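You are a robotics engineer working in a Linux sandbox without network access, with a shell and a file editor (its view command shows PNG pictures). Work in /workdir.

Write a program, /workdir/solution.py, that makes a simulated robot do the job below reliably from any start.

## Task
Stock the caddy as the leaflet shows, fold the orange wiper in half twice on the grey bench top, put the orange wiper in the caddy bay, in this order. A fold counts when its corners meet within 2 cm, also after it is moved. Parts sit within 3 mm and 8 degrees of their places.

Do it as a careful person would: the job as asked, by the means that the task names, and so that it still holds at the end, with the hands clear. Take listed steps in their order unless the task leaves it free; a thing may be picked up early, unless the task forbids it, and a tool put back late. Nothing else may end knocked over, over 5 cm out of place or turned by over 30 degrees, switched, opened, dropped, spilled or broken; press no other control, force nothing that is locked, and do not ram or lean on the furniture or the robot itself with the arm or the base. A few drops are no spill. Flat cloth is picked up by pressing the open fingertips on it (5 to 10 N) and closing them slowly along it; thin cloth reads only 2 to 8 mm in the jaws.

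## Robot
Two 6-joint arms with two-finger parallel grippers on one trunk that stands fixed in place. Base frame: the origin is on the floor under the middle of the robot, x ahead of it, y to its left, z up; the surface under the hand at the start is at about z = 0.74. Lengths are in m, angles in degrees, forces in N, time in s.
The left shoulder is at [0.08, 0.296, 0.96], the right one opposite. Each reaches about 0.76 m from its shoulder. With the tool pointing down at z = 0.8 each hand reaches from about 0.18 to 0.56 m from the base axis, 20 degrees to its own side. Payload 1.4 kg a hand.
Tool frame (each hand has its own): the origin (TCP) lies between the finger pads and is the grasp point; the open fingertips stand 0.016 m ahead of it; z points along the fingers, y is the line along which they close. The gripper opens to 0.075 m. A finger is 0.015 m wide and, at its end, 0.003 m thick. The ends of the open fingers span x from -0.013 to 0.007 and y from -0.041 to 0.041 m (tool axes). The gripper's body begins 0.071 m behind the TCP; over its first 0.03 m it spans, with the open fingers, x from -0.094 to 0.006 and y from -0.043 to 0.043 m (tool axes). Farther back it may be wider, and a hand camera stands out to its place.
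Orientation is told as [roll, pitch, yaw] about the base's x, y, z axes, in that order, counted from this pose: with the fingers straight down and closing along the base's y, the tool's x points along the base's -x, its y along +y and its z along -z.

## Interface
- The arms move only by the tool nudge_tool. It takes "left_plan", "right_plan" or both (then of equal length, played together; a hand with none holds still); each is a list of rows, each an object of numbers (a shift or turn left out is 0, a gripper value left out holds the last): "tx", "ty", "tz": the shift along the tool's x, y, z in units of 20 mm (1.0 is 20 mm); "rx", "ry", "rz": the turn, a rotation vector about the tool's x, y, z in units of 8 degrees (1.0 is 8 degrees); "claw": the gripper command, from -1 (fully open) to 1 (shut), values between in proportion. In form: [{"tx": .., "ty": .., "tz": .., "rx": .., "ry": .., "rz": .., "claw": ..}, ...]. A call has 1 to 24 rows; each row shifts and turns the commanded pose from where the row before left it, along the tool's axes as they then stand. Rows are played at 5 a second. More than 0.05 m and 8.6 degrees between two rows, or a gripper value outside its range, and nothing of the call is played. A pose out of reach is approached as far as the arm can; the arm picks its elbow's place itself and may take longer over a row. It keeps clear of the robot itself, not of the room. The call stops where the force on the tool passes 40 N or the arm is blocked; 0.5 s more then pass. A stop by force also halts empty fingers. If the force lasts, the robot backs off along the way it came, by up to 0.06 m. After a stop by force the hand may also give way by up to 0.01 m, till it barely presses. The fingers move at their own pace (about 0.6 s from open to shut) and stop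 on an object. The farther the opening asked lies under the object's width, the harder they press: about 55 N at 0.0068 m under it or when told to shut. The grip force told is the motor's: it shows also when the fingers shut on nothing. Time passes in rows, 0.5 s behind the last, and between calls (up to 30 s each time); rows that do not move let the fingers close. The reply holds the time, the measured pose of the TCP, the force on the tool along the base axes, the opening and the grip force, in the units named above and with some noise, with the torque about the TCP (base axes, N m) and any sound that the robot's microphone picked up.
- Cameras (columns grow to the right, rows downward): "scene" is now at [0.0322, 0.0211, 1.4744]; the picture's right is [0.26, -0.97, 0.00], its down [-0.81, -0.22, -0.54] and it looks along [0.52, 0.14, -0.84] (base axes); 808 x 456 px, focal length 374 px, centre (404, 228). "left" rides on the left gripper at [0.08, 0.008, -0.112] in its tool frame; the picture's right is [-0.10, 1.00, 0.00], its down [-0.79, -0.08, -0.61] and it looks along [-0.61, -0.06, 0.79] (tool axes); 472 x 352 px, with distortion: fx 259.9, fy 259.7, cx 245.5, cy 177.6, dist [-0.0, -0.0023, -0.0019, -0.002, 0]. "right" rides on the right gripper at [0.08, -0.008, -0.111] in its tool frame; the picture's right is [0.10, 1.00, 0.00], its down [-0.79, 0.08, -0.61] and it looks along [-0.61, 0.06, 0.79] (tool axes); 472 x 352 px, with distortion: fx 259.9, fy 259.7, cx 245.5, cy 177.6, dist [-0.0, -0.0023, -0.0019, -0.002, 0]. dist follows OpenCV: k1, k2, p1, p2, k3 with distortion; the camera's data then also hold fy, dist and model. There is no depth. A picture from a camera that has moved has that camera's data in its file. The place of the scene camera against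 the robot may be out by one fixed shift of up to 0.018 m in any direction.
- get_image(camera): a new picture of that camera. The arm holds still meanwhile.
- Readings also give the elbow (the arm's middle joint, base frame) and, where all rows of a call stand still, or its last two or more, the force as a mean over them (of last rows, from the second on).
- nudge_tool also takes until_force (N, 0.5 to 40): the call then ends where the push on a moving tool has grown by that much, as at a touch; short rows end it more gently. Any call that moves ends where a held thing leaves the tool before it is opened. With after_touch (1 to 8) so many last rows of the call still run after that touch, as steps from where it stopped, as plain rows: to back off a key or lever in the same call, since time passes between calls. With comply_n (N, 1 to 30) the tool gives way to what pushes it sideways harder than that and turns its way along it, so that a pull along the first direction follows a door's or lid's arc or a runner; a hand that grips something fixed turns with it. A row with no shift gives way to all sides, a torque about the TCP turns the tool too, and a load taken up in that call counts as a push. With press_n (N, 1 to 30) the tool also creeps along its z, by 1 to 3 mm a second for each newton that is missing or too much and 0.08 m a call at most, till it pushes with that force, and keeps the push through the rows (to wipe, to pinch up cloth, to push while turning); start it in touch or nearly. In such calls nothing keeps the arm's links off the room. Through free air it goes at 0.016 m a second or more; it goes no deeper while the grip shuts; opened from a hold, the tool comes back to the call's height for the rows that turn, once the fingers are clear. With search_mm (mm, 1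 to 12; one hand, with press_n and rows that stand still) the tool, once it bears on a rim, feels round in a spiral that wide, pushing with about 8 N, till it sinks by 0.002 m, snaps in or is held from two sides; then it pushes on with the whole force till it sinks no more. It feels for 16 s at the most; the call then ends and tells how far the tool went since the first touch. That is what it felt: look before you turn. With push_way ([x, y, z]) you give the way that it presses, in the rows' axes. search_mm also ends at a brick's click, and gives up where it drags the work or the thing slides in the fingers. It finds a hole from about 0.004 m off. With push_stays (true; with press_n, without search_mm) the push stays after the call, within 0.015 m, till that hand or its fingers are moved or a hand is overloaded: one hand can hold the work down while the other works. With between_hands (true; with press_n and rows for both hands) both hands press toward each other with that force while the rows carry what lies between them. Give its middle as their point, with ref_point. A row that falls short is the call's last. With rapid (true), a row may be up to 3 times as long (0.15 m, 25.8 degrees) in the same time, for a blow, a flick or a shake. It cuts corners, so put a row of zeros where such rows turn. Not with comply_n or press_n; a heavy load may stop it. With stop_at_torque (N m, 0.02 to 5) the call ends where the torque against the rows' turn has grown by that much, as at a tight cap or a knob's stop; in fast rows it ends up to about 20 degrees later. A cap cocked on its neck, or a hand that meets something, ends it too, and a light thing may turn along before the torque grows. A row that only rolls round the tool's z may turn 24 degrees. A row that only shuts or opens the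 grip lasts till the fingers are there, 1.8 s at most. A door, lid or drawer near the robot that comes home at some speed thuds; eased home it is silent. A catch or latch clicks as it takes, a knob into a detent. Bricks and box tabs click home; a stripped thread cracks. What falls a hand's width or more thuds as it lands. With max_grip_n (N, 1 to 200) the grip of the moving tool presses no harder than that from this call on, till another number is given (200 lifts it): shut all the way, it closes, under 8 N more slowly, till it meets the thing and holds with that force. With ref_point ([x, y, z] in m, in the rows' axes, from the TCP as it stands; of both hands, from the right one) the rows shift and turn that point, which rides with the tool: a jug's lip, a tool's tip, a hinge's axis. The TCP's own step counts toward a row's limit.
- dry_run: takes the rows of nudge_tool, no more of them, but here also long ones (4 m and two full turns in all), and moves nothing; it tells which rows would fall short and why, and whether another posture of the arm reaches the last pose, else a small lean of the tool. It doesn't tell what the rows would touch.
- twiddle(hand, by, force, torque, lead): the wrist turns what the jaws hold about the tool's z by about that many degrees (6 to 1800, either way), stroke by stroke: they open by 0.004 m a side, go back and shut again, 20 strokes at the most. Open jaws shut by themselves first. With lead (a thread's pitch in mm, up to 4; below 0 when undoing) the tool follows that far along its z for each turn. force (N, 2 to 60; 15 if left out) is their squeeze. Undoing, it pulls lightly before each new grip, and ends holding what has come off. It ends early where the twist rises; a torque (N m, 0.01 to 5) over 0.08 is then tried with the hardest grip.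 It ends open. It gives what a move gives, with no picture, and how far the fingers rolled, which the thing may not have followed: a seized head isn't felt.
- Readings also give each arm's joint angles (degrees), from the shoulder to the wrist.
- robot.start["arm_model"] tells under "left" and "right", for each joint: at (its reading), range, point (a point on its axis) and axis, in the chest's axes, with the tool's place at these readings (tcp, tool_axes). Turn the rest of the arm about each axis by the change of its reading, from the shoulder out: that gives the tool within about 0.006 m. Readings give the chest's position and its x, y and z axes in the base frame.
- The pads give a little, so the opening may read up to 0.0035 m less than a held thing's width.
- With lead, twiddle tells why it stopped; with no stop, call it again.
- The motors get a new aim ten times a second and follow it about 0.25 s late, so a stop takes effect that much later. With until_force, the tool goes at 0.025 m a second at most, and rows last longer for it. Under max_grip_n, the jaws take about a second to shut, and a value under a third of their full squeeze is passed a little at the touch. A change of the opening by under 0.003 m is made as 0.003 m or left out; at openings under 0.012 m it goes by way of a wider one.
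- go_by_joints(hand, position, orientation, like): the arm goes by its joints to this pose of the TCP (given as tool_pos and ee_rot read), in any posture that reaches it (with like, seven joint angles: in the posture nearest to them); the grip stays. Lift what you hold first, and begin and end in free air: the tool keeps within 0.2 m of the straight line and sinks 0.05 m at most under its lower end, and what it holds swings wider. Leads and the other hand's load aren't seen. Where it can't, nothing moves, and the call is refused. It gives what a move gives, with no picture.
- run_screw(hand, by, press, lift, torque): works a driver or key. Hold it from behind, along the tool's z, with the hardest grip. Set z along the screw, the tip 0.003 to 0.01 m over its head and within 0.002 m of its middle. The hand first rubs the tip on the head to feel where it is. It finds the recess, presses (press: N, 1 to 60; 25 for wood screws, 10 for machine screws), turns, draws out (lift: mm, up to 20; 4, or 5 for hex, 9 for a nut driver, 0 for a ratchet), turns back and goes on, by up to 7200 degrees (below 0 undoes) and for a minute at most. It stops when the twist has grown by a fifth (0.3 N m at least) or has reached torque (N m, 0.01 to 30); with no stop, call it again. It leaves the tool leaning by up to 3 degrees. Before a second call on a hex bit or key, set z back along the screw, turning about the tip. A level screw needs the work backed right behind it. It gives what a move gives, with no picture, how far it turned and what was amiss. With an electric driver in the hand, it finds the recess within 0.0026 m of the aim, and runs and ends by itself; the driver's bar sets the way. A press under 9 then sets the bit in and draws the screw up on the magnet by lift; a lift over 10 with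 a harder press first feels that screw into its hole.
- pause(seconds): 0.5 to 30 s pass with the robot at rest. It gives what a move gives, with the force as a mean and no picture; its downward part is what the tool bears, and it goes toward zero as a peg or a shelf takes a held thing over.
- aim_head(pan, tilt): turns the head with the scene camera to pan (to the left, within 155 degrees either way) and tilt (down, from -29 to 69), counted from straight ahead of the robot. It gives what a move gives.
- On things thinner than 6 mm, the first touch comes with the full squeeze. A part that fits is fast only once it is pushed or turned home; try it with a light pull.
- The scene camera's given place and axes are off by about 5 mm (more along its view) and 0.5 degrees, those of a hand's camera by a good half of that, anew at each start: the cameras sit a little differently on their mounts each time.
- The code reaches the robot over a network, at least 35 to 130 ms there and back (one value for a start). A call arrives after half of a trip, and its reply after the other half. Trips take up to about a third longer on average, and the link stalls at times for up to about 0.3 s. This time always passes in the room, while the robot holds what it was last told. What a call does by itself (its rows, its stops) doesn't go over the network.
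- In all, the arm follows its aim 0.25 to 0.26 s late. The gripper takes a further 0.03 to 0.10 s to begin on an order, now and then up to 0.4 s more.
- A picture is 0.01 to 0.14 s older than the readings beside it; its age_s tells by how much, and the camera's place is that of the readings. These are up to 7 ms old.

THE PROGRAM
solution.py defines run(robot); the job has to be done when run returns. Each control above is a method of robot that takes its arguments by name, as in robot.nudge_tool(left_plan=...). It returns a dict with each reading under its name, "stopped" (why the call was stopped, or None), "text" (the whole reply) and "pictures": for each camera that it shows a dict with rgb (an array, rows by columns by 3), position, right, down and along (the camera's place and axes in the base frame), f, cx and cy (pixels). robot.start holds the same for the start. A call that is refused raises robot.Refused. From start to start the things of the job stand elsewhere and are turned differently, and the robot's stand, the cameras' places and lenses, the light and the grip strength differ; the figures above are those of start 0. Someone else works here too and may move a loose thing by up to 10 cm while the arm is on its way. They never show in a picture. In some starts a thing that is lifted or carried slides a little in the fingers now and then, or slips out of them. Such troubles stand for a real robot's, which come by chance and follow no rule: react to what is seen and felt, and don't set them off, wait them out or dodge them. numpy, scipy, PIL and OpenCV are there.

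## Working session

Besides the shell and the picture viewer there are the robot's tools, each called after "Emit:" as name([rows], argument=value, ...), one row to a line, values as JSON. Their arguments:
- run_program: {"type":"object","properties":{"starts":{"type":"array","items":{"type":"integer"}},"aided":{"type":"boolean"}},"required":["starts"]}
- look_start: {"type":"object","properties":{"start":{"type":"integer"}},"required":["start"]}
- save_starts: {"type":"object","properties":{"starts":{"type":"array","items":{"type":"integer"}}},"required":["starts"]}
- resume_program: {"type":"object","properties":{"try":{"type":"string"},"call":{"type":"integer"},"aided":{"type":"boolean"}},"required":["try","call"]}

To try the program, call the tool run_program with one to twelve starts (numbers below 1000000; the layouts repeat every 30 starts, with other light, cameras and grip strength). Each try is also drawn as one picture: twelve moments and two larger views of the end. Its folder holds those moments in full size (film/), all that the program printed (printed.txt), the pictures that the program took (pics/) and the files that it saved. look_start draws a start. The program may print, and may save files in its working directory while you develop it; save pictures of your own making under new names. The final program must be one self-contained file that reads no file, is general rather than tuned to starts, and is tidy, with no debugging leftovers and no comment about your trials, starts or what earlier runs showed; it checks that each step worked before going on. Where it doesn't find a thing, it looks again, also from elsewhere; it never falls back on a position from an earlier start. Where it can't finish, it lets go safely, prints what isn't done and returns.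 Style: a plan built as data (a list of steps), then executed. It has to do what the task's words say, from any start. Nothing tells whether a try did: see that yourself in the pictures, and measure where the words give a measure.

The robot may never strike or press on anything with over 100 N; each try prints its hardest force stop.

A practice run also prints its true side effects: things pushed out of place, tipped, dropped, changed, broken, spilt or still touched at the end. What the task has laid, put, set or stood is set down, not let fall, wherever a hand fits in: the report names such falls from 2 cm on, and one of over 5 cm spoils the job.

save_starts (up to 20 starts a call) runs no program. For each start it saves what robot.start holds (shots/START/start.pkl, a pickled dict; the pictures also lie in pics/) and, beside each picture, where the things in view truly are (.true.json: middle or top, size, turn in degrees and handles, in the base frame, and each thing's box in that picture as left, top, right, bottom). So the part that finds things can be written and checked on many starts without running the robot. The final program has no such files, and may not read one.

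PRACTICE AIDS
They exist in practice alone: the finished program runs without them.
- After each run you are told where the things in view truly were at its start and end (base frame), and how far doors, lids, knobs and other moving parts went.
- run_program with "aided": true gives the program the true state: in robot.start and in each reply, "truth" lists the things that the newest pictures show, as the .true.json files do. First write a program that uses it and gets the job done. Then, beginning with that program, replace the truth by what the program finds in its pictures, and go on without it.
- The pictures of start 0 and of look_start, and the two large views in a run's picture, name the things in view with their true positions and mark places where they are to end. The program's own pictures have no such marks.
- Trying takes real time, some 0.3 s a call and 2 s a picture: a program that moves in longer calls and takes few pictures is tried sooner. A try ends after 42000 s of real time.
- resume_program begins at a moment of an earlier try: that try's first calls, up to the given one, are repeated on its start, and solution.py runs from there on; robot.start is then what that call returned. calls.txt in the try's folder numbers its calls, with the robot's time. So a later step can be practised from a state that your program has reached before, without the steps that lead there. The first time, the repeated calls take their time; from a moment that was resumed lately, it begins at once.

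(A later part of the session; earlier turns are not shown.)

```bash
cd /workdir/dev; cat > e1.py <<'EOF'
from ed import *
sub(W,"(np.min(runs, 0) > 5)","(np.min(runs, 0) > 4.5)")
sub(W,"(offsets.sum(-1) + 0.06)","np.minimum(offsets.sum(-1) + 0.06, 0.08)")
sub(F,"""    return corners_meet(rig, room, outline, 0.017) and lies_halved(rig, room, outline, 0.02)
""","""    \"\"\"Whether the corners meet, and the folded cloth is not so deep that its top ply must hide the other one's corners.\"\"\"
    is_neat = lies_halved(rig, room, outline, 0.02) and max(side_edge(outline, hand).length for hand in SIDE) < HALF_SIDE + 0.0075
    return is_neat and corners_meet(rig, room, outline, 0.017)
""")
sub(F,"    return corners_meet(rig, room, outline, 0.019) and is_neat\n","    return is_neat and corners_meet(rig, room, outline, 0.019)\n")
sub(F,"    return quarters_match(rig, room, outline) and lies_in_bay(rig, room, outline)\n","    return lies_in_bay(rig, room, outline) and quarters_match(rig, room, outline)\n")
between(F,"    for _ in range(2):\n        drawn = False","def smooth_stack","""    for _ in range(2):
        drawn = []
        for hand, (top, *others) in sight_plies(rig, room, outline).items():
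            ways = hem.ways(corners[hand])
            shortfalls = shortfalls_of(top, others, ways)
            if 0.012 < np.linalg.norm(shortfalls) < 0.05:
                with suppress(Trouble):
                    draw_up(rig, room, hand, top, ways, shortfalls)
                    drawn.append(hand)
        if not drawn:
            break
        stroke(rig, room, {hand: corner_strokes(hem, corners[hand], 0.002) for hand in drawn})


""")
sub(F,"""        lift_off(rig, weights, 0.035)
""","""        lift_off(rig, weights, 0.035, [last] * 2 + [max(last, 0.03)] * 3)
""")
sub(H,"def lift_off(rig, weights, height=0.025, opening=None):","def lift_off(rig, weights, height=0.025, openings=None):")
sub(H,"None if opening is None else dict.fromkeys(weights, [opening] * len(rises)))","openings and dict.fromkeys(weights, np.resize(openings, len(rises))))")
sub(H,"lift_off(rig, weights, opening=SHUT)","lift_off(rig, weights, openings=[SHUT])")
sub(S,"    if _D.variant: return let_go(rig, room)  #dbg\n","")
sub('00_head.py',"from itertools import permutations, product, repeat\n","from itertools import permutations, product, repeat\nfrom time import monotonic\n")
sub(R,"""# The time on the robot's clock from which on a failed step is not tried again, and the same for a vital one.
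PATIENCE = {False: 5000, True: 6000}""","""# The seconds of real time after which a failed step is not tried again, and the same for a vital one.
PATIENCE = {False: 13500, True: 14700}""")
sub(R,"def wiper_step(name, do, check, tries, **options):","def wiper_step(name, do, check, tries=40, **options):")
sub(R,"tries=90","tries=200"); sub(R,"tries=20, ","",0); sub(R,"tries=12, ","",0)
sub(R,"except (Trouble, rig.robot.Refused, ValueError) as","except (Trouble, rig.robot.Refused, ValueError, LookupError, cv2.error) as")
sub(R,"rig.time > PATIENCE","monotonic() - rig.began > PATIENCE")
EOF
python3 e1.py; grep -n "lift_off(\|\.time\b" src/*.py | cut -c1-150; sed -n '/^class Rig/,/def look/p' src/*.py; cat build.py
```

```text
src/10_arm.py:216:        self.time = reply["time"]
src/62_handling.py:117:def lift_off(rig, weights, height=0.025, openings=None):
src/62_handling.py:131:    lift_off(rig, dict.fromkeys(ways, weight), 0.045)
src/62_handling.py:147:    lift_off(rig, weights, openings=[SHUT])
src/66_folding.py:224:        lift_off(rig, weights, 0.035, [last] * 2 + [max(last, 0.03)] * 3)
class Rig:
    """The robot, moved and read in corrected poses."""

    def __init__(self, robot):
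        self.robot = robot
        self.arms = {hand: Arm(hand) for hand in SIDE}
        self.scene_error = np.eye(4)
        self.take(robot.start)
        for arm in self.arms.values():
            arm.rebase(arm.lag)

    def take(self, reply, ways=None):
        self.time = reply["time"]
        for hand, arm in self.arms.items():
            arm.take(reply, (ways or {}).get(hand, ()))
        return reply

    def play(self, ways, openings=None, forces=None, rest=0, touching=False, **options):
        """Take hands through equally many poses as read; tells why it stopped, if it did.

        openings and forces hold, for some of the hands, one value for each pose. The next move
        makes up for what a hand has fallen short by, unless it presses or may be touching something.
        """
        openings, forces = openings or {}, forces or {}
        steps = {hand: list(self.arms[hand].steps(way, forces.get(hand, [None] * len(way)))) for hand, way in ways.items()}
        plans, lasts = {hand: [] for hand in ways}, [self.arms[hand].command for hand in ways]
        for index, commands in enumerate(zip(*([command for _, _, command in each] for each in steps.values()))):
            for hand, last, poses in zip(ways, lasts, spread(lasts, commands, 0.049, 8.5)):
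                jaws = {"claw": claw_for(openings[hand][index])} if hand in openings else {}
                plans[hand] += [{**row_between(*pair), **jaws} for pair in zip([last] + poses, poses)]
            lasts = commands
        before = {hand: self.arms[hand].angles for hand in ways}
        total = len(next(iter(plans.values()))) + rest
        for part in np.array_split(np.arange(total), -(-total // 24)):
            rows = {f"{hand}_plan": [(plan + [{}] * rest)[k] for k in part] for hand, plan in plans.items()}
            reply = self.robot.nudge_tool(**rows, **options)
            stopped = reply["stopped"] or ("out of reach" if "out of reach" in reply["text"] else None)
            if stopped:
                break
        self.take(reply, {hand: [aim for aim, _, _ in each] for hand, each in steps.items() if not stopped})
        for hand, each in steps.items():
            arm = self.arms[hand]
            arm.aim, arm.lag, arm.command = each[-1]
            dbg_move(self, hand, reply, options)  #dbg
            if stopped:
                arm.rebase(np.zeros(6))
            elif hand not in forces and not touching:
                moved = (np.abs(arm.angles - before[hand]) > 0.1) & (np.abs(arm.lag) >= FRICTION)
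                lag = np.clip(joints_at(hand, arm.command) - arm.angles, -1.6 * FRICTION, 1.6 * FRICTION)
                arm.rebase(lag + 0.25 * moved * (np.sign(arm.lag) * FRICTION - lag))
        return stopped

    def glide(self, ways, step=0.038, jaws=None, **options):
        """Take hands through equally many poses as read, in steps of a length; jaws tells their openings."""
        fine = {hand: [pose_at(hand, self.arms[hand].aim)] for hand in ways}
        for goals in zip(*ways.values()):
            for hand, poses in zip(ways, spread([each[-1] for each in fine.values()], goals, step, min(7.0, 400 * step))):
                fine[hand] += poses
        openings = {hand: [opening] * len(fine[hand]) for hand, opening in (jaws or {}).items()}
        return self.play({hand: poses[1:] for hand, poses in fine.items()}, openings, **options)

    def move(self, ways, **options):
        return self.glide({hand: [self.arms[hand].as_read(pose) for pose in way] for hand, way in ways.items()},
                          **options)

    def shift(self, shifts, **options):
        return self.move({hand: [shifted(self.arms[hand].pose, by)] for hand, by in shifts.items()}, **options)

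    def settle(self, poses, within=0.001, tries=3, **options):
        """Move hands to poses, and again where they have come to rest beside them."""
        for _ in range(tries):
            off = {hand: [pose] for hand, pose in poses.items()
                   if (np.array(gap(self.arms[hand].pose, pose)) > (within, 0.7)).any()}
            if off:
                halves = {hand: [blend(self.arms[hand].pose, way[0], 0.6)] + way for hand, way in off.items()}
                self.move(halves, **options)

    def press(self, ways, forces, openings=None, **options):
        """Take hands through poses in touch with something, one row each, while they press with forces."""
        return self.play({hand: [self.arms[hand].as_read(pose) for pose in way] for hand, way in ways.items()},
                         openings, forces, **options)

    def swing(self, goals, **options):
        """Take hands to poses by turning their joints evenly, never sinking below both ends."""
        ways = {}
        for hand, goal in goals.items():
            arm = self.arms[hand]
            last = arm.as_read(goal)
            way = [pose_at(hand, arm.aim + share * (joints_at(hand, last) - arm.aim)) for share in (0.25, 0.5, 0.75)]
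            floor = min(lowest_of(arm.read), lowest_of(last))
            ways[hand] = [shifted(pose, UP * max(0, floor - lowest_of(pose))) for pose in way] + [last]
        return self.glide(ways, **options)

    def look(self, camera):
#!/usr/bin/env python3
"""build.py [exp.py|dev|final] [start to use when resuming] : solution.py from src/ (+ dbg + experiment); also lib.py for offline use"""
import sys,glob,os,re,pickle
import numpy as np
os.chdir(os.path.dirname(os.path.abspath(__file__)))
src=''.join(open(f).read() for f in sorted(glob.glob('src/*.py')))
cal=pickle.load(open('calcache.pkl','rb')) if os.path.exists('calcache.pkl') else {}
L=lambda a:np.round(a,6).tolist()
for f in sorted(glob.glob('../runs/*/s*_cal.pkl')):
    c=pickle.load(open(f,'rb'))
    if int(f.split('/')[2].split('_')[0])<=136:
        for a,b in c['arms'].values():
            if len(a)==12: a[8]-=0.001
    if c.get('sig') and len(c['arms']['left'][0])==12: cal[c['sig']]=dict(start=int(f.split('/')[2].split('start')[1]),caddy=L(c['caddy']),scene=L(c['scene']),arms={h:(L(a),L(b)) for h,(a,b) in c['arms'].items()})
pickle.dump(cal,open('calcache.pkl','wb'))
use=[s for s,c in cal.items() if len(sys.argv)>2 and c['start']==int(sys.argv[2])]
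d=open('dbg.py').read()+f'\n_CAL={cal!r}\n_USE={use[0] if use else None}\n'
open('lib.py','w').write(src+'\n'+d+'\n_D.on=False\n')
if len(sys.argv)>1:
    if sys.argv[1]=='final':
        out=''.join(l for l in src.splitlines(True) if not l.rstrip().endswith('#dbg')).rstrip()+'\n'
    else:
        out=src+'\n'+d+'\n'+(open(sys.argv[1]).read() if sys.argv[1]!='dev' else '')+'\n_run=run\ndef run(robot):\n    try: _run(Rec(robot))\n    except Exception:\n        import traceback; dbg(traceback.format_exc()[-900:])\n'
    compile(out,'solution.py','exec'); open('../solution.py','w').write(out)
```

```bash
cd /workdir/dev; python3 - <<'EOF'
from ed import *
sub('10_arm.py','        self.time = reply["time"]\n','')
sub('10_arm.py','        self.robot = robot\n','        self.robot, self.began = robot, monotonic()\n')
EOF
grep -n "rig.time" dbg.py | cut -c1-80; sed -i 's/rig\.time/_D.time/g' dbg.py; sed -n '/^class Rec/,/^def /p' dbg.py; sed -n '/    def look/,$p' src/10_arm.py; python3 build.py final; cat > un.py <<'EOF'
import ast,builtins,re,collections,symtable
s=open('../solution.py').read(); t=ast.parse(s)
loads=collections.Counter(n.id for n in ast.walk(t) if isinstance(n,ast.Name) and isinstance(n.ctx,ast.Load))
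attrs=collections.Counter(n.attr for n in ast.walk(t) if isinstance(n,ast.Attribute) and isinstance(n.ctx,ast.Load))
top=symtable.symtable(s,'s','exec'); G={x.get_name() for x in top.get_symbols() if x.is_assigned() or x.is_imported() or x.is_namespace()}
print('unused globals',[g for g in G if not loads[g]])
def walk(tb):
    for x in tb.get_symbols():
        if x.is_global() and x.is_referenced() and x.get_name() not in G and not hasattr(builtins,x.get_name()): print('UNDEFINED',tb.get_name(),x.get_name())
    for c in tb.get_children(): walk(c)
walk(top)
for c in t.body:
    if isinstance(c,ast.ClassDef):
        for m in c.body:
            n=getattr(m,'name',None) or getattr(getattr(m,'target',None),'id',None)
            if n and not n.startswith('__') and not attrs[n]: print('unused member',c.name,n)
for f in ast.walk(t):
    if isinstance(f,ast.FunctionDef):
        L={n.id for n in ast.walk(f) if isinstance(n,ast.Name) and isinstance(n.ctx,ast.Load)}
        S={n.id for n in ast.walk(f) if isinstance(n,ast.Name) and isinstance(n.ctx,ast.Store)}|{a.arg for a in f.args.args}
        u=S-L-{'_','self','rig','room'}
        if u: print('unused local',f.name,u)
print(len(s.splitlines()),'lines; longest',max(map(len,s.splitlines())), re.findall(r'dbg|_D\b|truth|open\(',s))
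EOF
python3 un.py
```

```text
class Rec:
    def __init__(s,r):
        s._r=r; s.start=r.start; s.Refused=r.Refused; s._t(r.start)
    def _t(s,rep):
        _D.last=rep; _D.time=rep.get('time',_D.time)
        _D.truth={**_D.truth,**{t['name']:t for t in rep.get('truth') or []}}
    def __getattr__(s,n):
        def f(**k):
            rep=getattr(s._r,n)(**k); _D.calls+=1; s._t(rep); return rep
        return f
def load_view(f):
    def look(self, camera):
        view = View(self.robot.get_image(camera=camera)["pictures"][camera])
        if camera == "scene":
            view.pose = view.given @ self.scene_error
        else:
            arm = self.arms[camera]
            view.read, view.slack, view.tool, view.opening = arm.read, arm.slack, arm.pose, arm.opening
            view.pose = arm.error_at(arm.read) @ view.given @ arm.camera_error
        view.arms_in_view = [arm.balls for hand, arm in self.arms.items() if hand != camera]
        dbg_view(self, camera, view)  #dbg
        return view

unused globals []
unused member Arm force
unused member Kind step
unused local choose_holds {'cost'}
2977 lines; longest 155 []
```

```bash
cd /workdir/dev; grep -n "force\b" src/10_arm.py | head; grep -n "\.force" src/*.py dbg.py | cut -c1-60; sed -n '/^class Kind/,/^class Part/p' src/25_things.py; grep -n "#" ../solution.py | grep -v -- "-----" | cut -c1-200
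```

```text
101:def give_under(hand, angles, force):
102:    """By how much the joints give way when the fingertips press with a force."""
104:    return np.degrees((tips[1:] - tips[0]) @ force / np.radians(0.01) / STIFFNESS)
122:    force: np.ndarray = None
136:        self.force = np.array(reply.get(f"{self.hand}_mean force", reply[f"{self.hand}_contact_force"]))
145:        """For each pose as read: the aim, the lag and the command that presses with a force."""
147:        for pose, force in zip(poses, forces):
150:            give = 0 if force is None else give_under(self.hand, aim, force)
src/10_arm.py:136:        self.force = np.array(reply.get(f"
src/62_handling.py:113:    dbg('touch', {hand: (np.round(1e3
src/64_spreading.py:92:        dbg('stretch', round(before, 
dbg.py:10:    print(f'c{_D.calls} t{reply["time"]}',hand,'at
dbg.py:84:    dbg(tag,seat.kind.name[:6],'est',np.round(1e3*
class Kind:
    """A part as the leaflet shows it: the step it goes in at, its socket and its shape.

    The shape lists height, radius (both in mm) and the paint of the band that ends there,
    from the foot up; the body's straight side is its first band after the foot's taper.
    """

    name: str
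    step: int
    row: int
    column: int
    ring: float
    shape: tuple
    label: tuple = (0, 0)

    @property
    def socket(self):
        """The socket's mouth in the caddy's frame."""
        return np.array([(0.121, 0.072)[self.row], 0.037 * (2 - self.column), DECK_Z])

    @cached_property
    def heights(self):
        return np.array([band[0] for band in self.shape]) / 1000

    @cached_property
    def radii(self):
        return np.array([band[1] for band in self.shape]) / 1000

    @property
    def paint(self):
        return self.shape[2][2]

    @property
    def radius(self):
        return self.radii[2]

    @property
    def length(self):
        return self.heights[-1]

    @property
    def shoulder(self):
        return self.heights[self.radii >= self.radius].max()

    def seat(self, caddy):
        return Part(self, at_height(carry(caddy, self.socket), BAY_Z), seated=True)

    def radius_at(self, heights):
        return np.interp(heights, self.heights, self.radii)


def body(paint, radius, height):
    return (0, radius - 1.5, None), (1.5, radius, paint), (height, radius, paint)


def brush(handle, bristles):
    return body(handle, 10, 49) + ((55, 7, handle), (62, 6.8, None), (80, 8.5, bristles), (82, 6.5, bristles),
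                                   (82, 0, bristles))


def gauge(paint):
    return body(paint, 8, 45) + ((48, 5, paint), (48, 2.8, paint), (65, 2.8, None), (65, 0, None))


KINDS = [
    Kind("oil bottle", 2, 0, 0, 0.0168, body("orange", 15, 54) + (
        (62, 8.3, "orange"), (69, 8.3, "red"), (73, 2.8, "red"), (88, 1.2, "red"), (88, 0, "red")), (22, 43)),
    Kind("spirit bottle", 2, 0, 1, 0.0158, body("blue", 14, 56) + (
        (63, 8, "blue"), (75, 8, "white"), (75, 0, "white")), (22, 43)),
    Kind("grease pot", 2, 0, 2, 0.0158, body("yellow", 14, 40) + (
        (40, 14.5, "yellow"), (49, 14.5, "yellow"), (49, 0, "yellow")), (19, 37)),
    Kind("polish bottle", 3, 0, 3, 0.0147, body("white", 13, 51) + (
        (57, 8, "white"), (69, 8, "black"), (69, 0, "black")), (22, 42)),
    Kind("swab tube", 3, 0, 4, 0.0127, body("pink", 11, 71) + (
        (71, 11.5, "pink"), (80, 11.5, "white"), (80, 0, "white")), (28, 50)),
    Kind("brass brush", 4, 1, 0, 0.0117, brush("brown", "gold")),
    Kind("go gauge", 4, 1, 1, 0.0097, gauge("green")),
    Kind("loupe", 4, 1, 2, 0.0137, body("black", 12, 40) + ((42, 11, "black"), (42, 0, "lens"))),
    Kind("no-go gauge", 5, 1, 3, 0.0097, gauge("red")),
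    Kind("bristle brush", 5, 1, 4, 0.0118, brush("purple", "beige")),
]


@dataclass
class Part:
118:# For each joint: the angle that its friction makes it trail by, and its stiffness in N m per radian.
124:# A finger from its tip up: z, the x of its sloping edge, its thickness.
527:# How the parts' paints look beside a bench top of (128, 128, 128).
884:            # The readings are nearly true for an upright hand straight ahead of its shoulder.
1126:# Balls along an arm: shares of shoulder, elbow and the two wrist points, and the radius.
1130:# The leaflet's frame stands in the middle of its lower edge and leans back with it.
1326:# The merit of a sighting that will do for a part known to be there, of two that will do for any part, and of one.
1553:# Where a part's axis crosses the pads, in the tool's frame: well inside, near the rear corner, near the front corner.
1557:# Where a part is aimed, beside its socket as seen, in one try after another.
2023:# The steps in shade that mark a ply's edge, where it is straight and where it is wavy.
2025:# Along a ply's edge: the cost of a cell without a mark, the worth of one on the outline, the cost of a bend, the weight of the next cell.
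2082:# Openings of the jaws: empty, the least with a good hold, the most with one ply pleated, with one tip gathered and with any cloth.
2310:# Ways of fingertips that lay cloth out, from hanging free to lying: the distance to go and the height, in lengths of the cloth.
2487:# For the heading of the hem that trailed: how far from it the pinches for the first fold lie, and the least share of the cloth that is to show.
2489:# For a number of plies: how deep their edge is gathered, how high the finger on them stands, and the weight on the fingers.
2491:# The patch of bench, along the edge and inward from the fingertips, that shows once all plies are gathered.
2493:# Stations of a held edge: how far it is inward of its place, and how high.
2495:# Stretches of the way over the second fold, each with the hand's roll, turn and lean at its end.
2499:# Stations of the crease on its way into the bay: how far it is left of the bay's middle, and how high.
2868:# The seconds of real time after which a failed step is not tried again, and the same for a vital one.
```

```bash
cd /workdir/dev; python3 - <<'EOF'
from ed import *
sub('10_arm.py','    force: np.ndarray = None\n','    force: np.ndarray = None  #dbg\n')
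sub('10_arm.py','reply[f"{self.hand}_contact_force"]))\n','reply[f"{self.hand}_contact_force"]))  #dbg\n')
sub(H,"    holds, cost = best_holds(room, pinches, idle)\n    if holds is None","    holds, _ = best_holds(room, pinches, idle)\n    if holds is None")
sub(H,"dbg('chosen', round(cost, 1), [","dbg('chosen', round(_, 1), [")
sub(R,"regain_parts, tries=6) for kind in KINDS]","regain_parts, tries=6)\n                for kind in sorted(KINDS, key=lambda kind: kind.step)]")
EOF
python3 build.py final; python3 un.py; python3 - <<'EOF'
import pickle
c=[c for c in pickle.load(open('calcache.pkl','rb')).values() if c['start']==27][0]
open('../solution.py','a').write(f'''
def run(robot):
    c={c!r}
    PATIENCE.update({{False:0,True:0}})
    rig=Rig(robot)
    for h,a in rig.arms.items(): a.errors,a.camera_error=map(np.array,c['arms'][h])
    rig.scene_error=np.array(c['scene'])
    room=replace(find_room(rig.look('scene'),rig.arms),caddy=np.array(c['caddy']))
    print(execute(make_plan()[-2:],rig,room), monotonic()-rig.began)
    attempt(free_hands, rig, room)
''')
EOF
```

```text
unused globals []
2976 lines; longest 155 []
```

Emit:
resume_program(try="218_start27", call=210, aided=true)

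```text
start 27: the program ran to its end; ended at 457 s after 39 calls; force stops 0; side effects: none; picture: runs/224_start27/film.png
truly, at the start (base frame, m): oil bottle middle [0.686, 0.24, 0.784], turned 79.0 degrees; spirit bottle middle [0.701, 0.32, 0.778], turned 114.0 degrees; grease pot middle [0.584, 0.344, 0.764], turned -46.0 degrees; polish bottle middle [0.569, 0.207, 0.774], turned -29.0 degrees; swab tube middle [0.507, 0.223, 0.78], turned 72.0 degrees; brass brush middle [0.571, 0.263, 0.781], turned -89.0 degrees; go gauge middle [0.346, 0.23, 0.773], turned -80.0 degrees; loupe middle [0.337, 0.334, 0.761], turned 3.0 degrees; no-go gauge middle [0.399, 0.275, 0.773], turned -120.0 degrees; bristle brush middle [0.402, 0.217, 0.781], turned -106.0 degrees; orange wiper middle [0.612, -0.244, 0.763], its own corners [[0.61, -0.243, 0.741], [0.546, -0.319, 0.749], [0.645, -0.218, 0.751], [0.637, -0.137, 0.741]], 19% lying open; grey bench top top [0.648, -0.16, 0.74], turned -90.0 degrees; caddy bay top [0.448, 0.055, 0.744], turned -90.0 degrees; care caddy middle [0.498, 0.055, 0.752], turned -90.0 degrees
truly, at the end (base frame, m): oil bottle middle [0.686, 0.24, 0.784], turned 79.0 degrees; spirit bottle middle [0.701, 0.32, 0.778], turned 114.0 degrees; grease pot middle [0.584, 0.344, 0.764], turned -46.0 degrees; polish bottle middle [0.569, 0.207, 0.774], turned -29.0 degrees; swab tube middle [0.507, 0.223, 0.78], turned 72.0 degrees; brass brush middle [0.571, 0.263, 0.781], turned -89.0 degrees; go gauge middle [0.346, 0.23, 0.773], turned -80.0 degrees; loupe middle [0.337, 0.334, 0.761], turned 3.0 degrees; no-go gauge middle [0.399, 0.275, 0.773], turned -120.0 degrees; bristle brush middle [0.402, 0.217, 0.781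], turned -106.0 degrees; orange wiper middle [0.448, 0.056, 0.749], its own corners [[0.379, -0.017, 0.748], [0.384, -0.009, 0.746], [0.375, -0.004, 0.765], [0.371, -0.006, 0.751]], 26% lying open; grey bench top top [0.648, -0.16, 0.74], turned -90.0 degrees; caddy bay top [0.448, 0.055, 0.744], turned -90.0 degrees
[] 144.73206423000374
```

```bash
cd /workdir/dev; cat src/50_stocking.py | sed -n '215,344p'
```

```text
    dbg('grip', kind.name, round(width, 4), arm.opening, np.round(1e3 * (held.foot - way.held.foot), 1))  #dbg
    del room.parts[kind]
    if not -0.0045 < arm.opening - width < 0.002:
        set_jaws(rig, width + TAKING_GAP)
        raise Trouble(f"the fingers missed the {kind.name}")
    room.held = Part(kind, held.foot * [1, 0, 1], unit(held.axis * [1, 0, 1]))
    go(rig, way.pose(part, OVER), way.pose(part, way.height), way.clear_of(part), step=0.03)


def way_with_held(room, place):
    way = ways_to(room, place, [room.held], LEAVING_GAP if place.seated else TAKING_GAP)[0]
    if way.across is None:
        raise Trouble(f"the {place.kind.name} cannot be put down as it is held")
    return way


def sink(rig, room, way, seat, slack):
    """Lower the held part from over its socket into it, to within a slack; where it meets the deck, lift it again and tell so."""
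    def rise():
        return room.held.moved(rig.arms[PART_HAND].pose).foot[2] - seat.foot[2]

    go(rig, way.pose(seat, OVER - 0.002), way.pose(seat, OVER - 0.005), step=0.004)
    go(rig, way.pose(seat, OVER - 0.007), way.pose(seat, OVER - 0.009), step=0.004, touching=rise() < 0.023)
    dbg_sink('over', rig, room, seat)  #dbg
    go(rig, way.pose(seat, 0.009), step=0.004, touching=True)
    dbg_sink('in', rig, room, seat)  #dbg
    if rise() < 0.015:
        go(rig, way.pose(seat, -0.004), step=0.006, touching=True)
        dbg_sink('down', rig, room, seat)  #dbg
    if rise() < -0.002:
        go(rig, way.pose(seat, -0.009), step=0.006, touching=True)
    if rise() < slack:
        return True
    go(rig, way.pose(seat, OVER + 0.012), way.pose(seat, OVER), step=0.012, rest=1)
    return False


def put_down(rig, room, place):
    """Lower the held part to a place, sighting it and its socket on the way; let go and see that it is there.

    A part that has slid, or was hard to get in, is looked at from a second side too.
    """
    kind, taken = place.kind, room.held
    travel(rig, room, {PART_HAND: way_with_held(room, place).clear_of(place)}, BENCH_Z + 0.14, rest=1)
    if rig.arms[PART_HAND].opening < NO_PART:
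        raise Trouble(f"the {kind.name} has slipped out of the fingers")
    view = rig.look(PART_HAND)
    room.held, room.last_hold = sight_held(view, room), place.foot
    place = sight_seat(view, room, search=30) if place.seated else place
    way = way_with_held(room, place)
    if gap(rig.arms[PART_HAND].pose, way.clear_of(place))[1] > 40:
        travel(rig, room, {PART_HAND: way.clear_of(place)}, BENCH_Z + 0.14)
    go(rig, way.pose(place, way.height), way.pose(place, OVER), step=0.02, rest=1)
    for count, aside in enumerate(FEELING_ROUND):
        view = rig.look(PART_HAND)
        way.held = room.held = sight_held(view, room)
        if not place.seated:
            go(rig, way.pose(place, 0.008), step=0.008)
            go(rig, way.pose(place, -0.002), step=0.004, touching=True)
            break
        place = sight_seat(view, room)
        if sink(rig, room, way, replace(place, foot=place.foot + aside), min(0.007 + 0.001 * count, 0.009)):
            break
    else:
        go(rig, way.pose(place, way.height), way.clear_of(place), step=0.03)
        set_aside(rig, room)
        raise Trouble(f"the {kind.name} does not go into its socket")
    set_jaws(rig, width_held(room.held) + (LEAVING_GAP if place.seated else TAKING_GAP), touching=True)
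    room.held, room.parts[kind], room.just_surveyed = None, replace(place, sure=True), False
    rig.move({PART_HAND: [way.pose(place, rise) for rise in (0.005, 0.012, 0.02, OVER)]}, touching=True)
    go(rig, way.pose(place, way.height), way.clear_of(place), step=0.03, rest=1)
    seen = resight(rig, room, room.parts[kind], 0.003 if place.seated else 0.012)
    if not place.seated:
        room.parts[kind] = seen
    elif count > 1 or way.held.apart(taken) > 0.006:
        room.parts[kind].sure = False
        inspect_parts(rig, room, [carry(rig.arms[PART_HAND].pose, CAMERA_PLACE)])


def set_aside(rig, room):
    """Put the held part down in the free place that the hand gets to best."""
    places = spare_places(room, room.held.kind, lying=True)
    put_down(rig, room, min(places, key=lambda place: costs_to(room, place, [room.held])[0]))


def stock(kind, rig, room):
    """Bring a part into its socket, by way of other places where one grip does not do."""
    if room.held and room.held.kind != kind:
        set_aside(rig, room)
    for _ in range(4):
        if is_seated(kind, rig, room):
            return
        if kind not in room.parts and not room.held:
            raise Trouble(f"the {kind.name} is not found")
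        way, place, cost = plan_leg(room, kind)
        if np.isinf(cost):
            raise Trouble(f"the hand finds no way with the {kind.name}")
        if not room.held:
            pick_up(rig, room, room.parts[kind], way)
        put_down(rig, room, place)


def is_seated(kind, rig, room):
    return kind in room.parts and room.parts[kind].seated


def is_stocked(rig, room):
    return all(is_seated(kind, rig, room) for kind in KINDS)


def regain_parts(rig, room):
    """After trouble: feel whether a part is still held, rise straight up and find everything anew."""
    arm, room.troubled = rig.arms[PART_HAND], True
    if room.held:
        set_jaws(rig, SHUT, max_grip_n=PART_GRIP)
        if arm.opening < NO_PART:
            room.held, room.last_hold = None, at_height(arm.point, BENCH_Z)
    if arm.point[2] < BENCH_Z + 0.12:
        rig.move({PART_HAND: [shifted(arm.pose, 0.04 * UP), shifted(arm.pose, backing(arm.pose[:3, :3]))]}, step=0.02)
    survey_room(rig, room)


def free_hands(rig, room):
    """Put down what is still held, take the hands out of the way and lift the limit on the grip."""
    if room.held:
        set_aside(rig, room)
    park(rig, room)
    set_jaws(rig, FULL_OPENING, max_grip_n=200)
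```

```bash
cd /workdir/dev; cat > x12.py <<'EOF'
def run(robot):
    rig,room=begin(robot,IDS); o=Outline(rig.look('scene')); c=TC(); top=at_height(c[3],BENCH_Z+0.003)
    for head,aside,inset in ARGS:
        w=level(head); a=level(head-90); top=at_height(TC()[3],BENCH_Z+0.003)
        stroke(rig,room,{'right':[stroke_to(top+aside*a+inset*w,w,a)]})
    travel(rig,room,{'right':at_tip(top+[0.02,0.0,0.03],tool_axes(0,-10))},jaws={'right':0.075}); rig.look('right')
EOF
./X2.sh x12.py 218_start27 210 '[(45,-0.007,0.008),(45,-0.007,-0.002),(45,-0.007,-0.012)]'
```

```text
(no output)
```

Emit:
resume_program(try="218_start27", call=210, aided=true)

```text
start 27: the program ran to its end; ended at 419 s after 26 calls; force stops 0; side effects: none; picture: runs/225_start27/film.png
truly, at the start (base frame, m): oil bottle middle [0.686, 0.24, 0.784], turned 79.0 degrees; spirit bottle middle [0.701, 0.32, 0.778], turned 114.0 degrees; grease pot middle [0.584, 0.344, 0.764], turned -46.0 degrees; polish bottle middle [0.569, 0.207, 0.774], turned -29.0 degrees; swab tube middle [0.507, 0.223, 0.78], turned 72.0 degrees; brass brush middle [0.571, 0.263, 0.781], turned -89.0 degrees; go gauge middle [0.346, 0.23, 0.773], turned -80.0 degrees; loupe middle [0.337, 0.334, 0.761], turned 3.0 degrees; no-go gauge middle [0.399, 0.275, 0.773], turned -120.0 degrees; bristle brush middle [0.402, 0.217, 0.781], turned -106.0 degrees; orange wiper middle [0.612, -0.244, 0.763], its own corners [[0.61, -0.243, 0.741], [0.546, -0.319, 0.749], [0.645, -0.218, 0.751], [0.637, -0.137, 0.741]], 19% lying open; grey bench top top [0.648, -0.16, 0.74], turned -90.0 degrees; caddy bay top [0.448, 0.055, 0.744], turned -90.0 degrees; care caddy middle [0.498, 0.055, 0.752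], turned -90.0 degrees
truly, at the end (base frame, m): oil bottle middle [0.686, 0.24, 0.784], turned 79.0 degrees; spirit bottle middle [0.701, 0.32, 0.778], turned 114.0 degrees; grease pot middle [0.584, 0.344, 0.764], turned -46.0 degrees; polish bottle middle [0.569, 0.207, 0.774], turned -29.0 degrees; swab tube middle [0.507, 0.223, 0.78], turned 72.0 degrees; brass brush middle [0.571, 0.263, 0.781], turned -89.0 degrees; go gauge middle [0.346, 0.23, 0.773], turned -80.0 degrees; loupe middle [0.337, 0.334, 0.761], turned 3.0 degrees; no-go gauge middle [0.399, 0.275, 0.773], turned -120.0 degrees; bristle brush middle [0.402, 0.217, 0.781], turned -106.0 degrees; orange wiper middle [0.413, -0.331, 0.745], its own corners [[0.342, -0.397, 0.741], [0.355, -0.389, 0.741], [0.334, -0.393, 0.757], [0.331, -0.396, 0.743]], 27% lying open; grey bench top top [0.648, -0.16, 0.74], turned -90.0 degrees; caddy bay top [0.448, 0.055, 0.744], turned -90.0 degrees
```

```bash
cd /workdir/dev; ./T.sh; python3 full.py 4 1.0 225_start27:2,3,4,5
```

```text
c9 ironed v2 (-12,-8,0) (-25,-10,3) (-22,-8,19) all 30
c16 ironed v3 (-12,-8,0) (-25,-9,3) (-23,-7,15) all 28
c24 ironed v4 (-13,-8,0) (-24,-7,2) (-21,-4,16) all 27
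```

View /workdir/view/v.png

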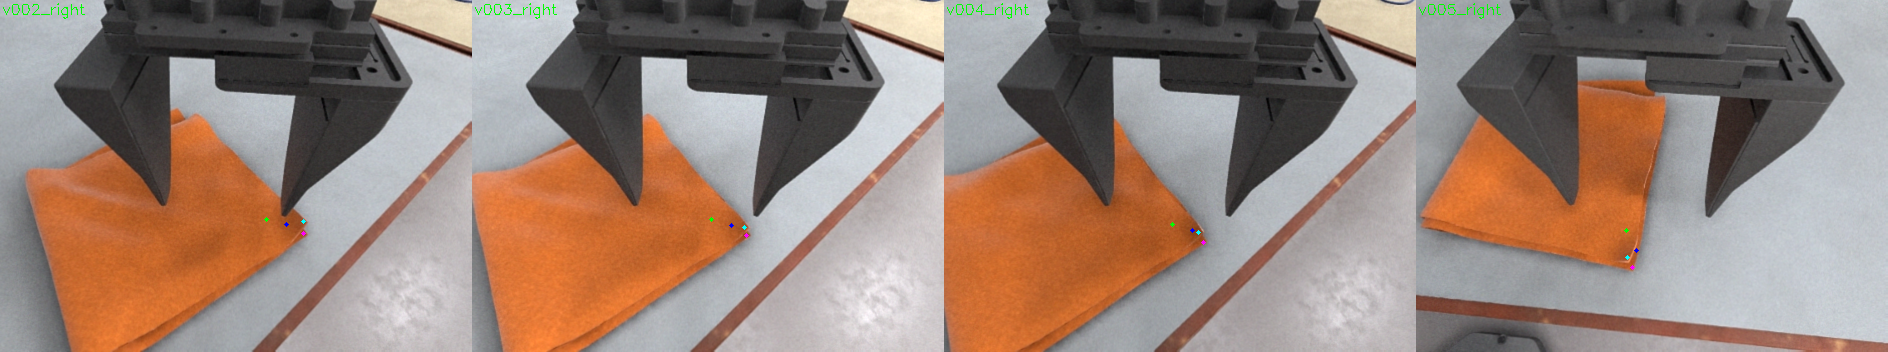

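```bash
cd /workdir/dev; python3 - <<'EOF'
from ed import *
sub(R,"{False: 13500, True: 14700}","{False: 13300, True: 14400}")
EOF
python3 build.py final; python3 un.py; rm -rf src_bak226; cp -r src src_bak226; ls ../runs | sed 's/.*start//' | sort -nu | tr '\n' ' '; tail -12 ../solution.py
```

```text
unused globals []
2976 lines; longest 155 []
0 1 2 3 4 5 6 7 8 9 10 11 12 13 14 15 16 17 18 19 20 21 22 23 24 25 26 27 28 29 30 

def run(robot):
    rig, plan = Rig(robot), make_plan()
    undone = [step.name for step in plan]
    for _ in range(3):
        room = attempt(get_bearings, rig, None)
        if not isinstance(room, Trouble):
            undone = execute(plan, rig, room)
            attempt(free_hands, rig, room)
            break
    print("Not done: " + "; ".join(undone) if undone else "The job is done.")
```

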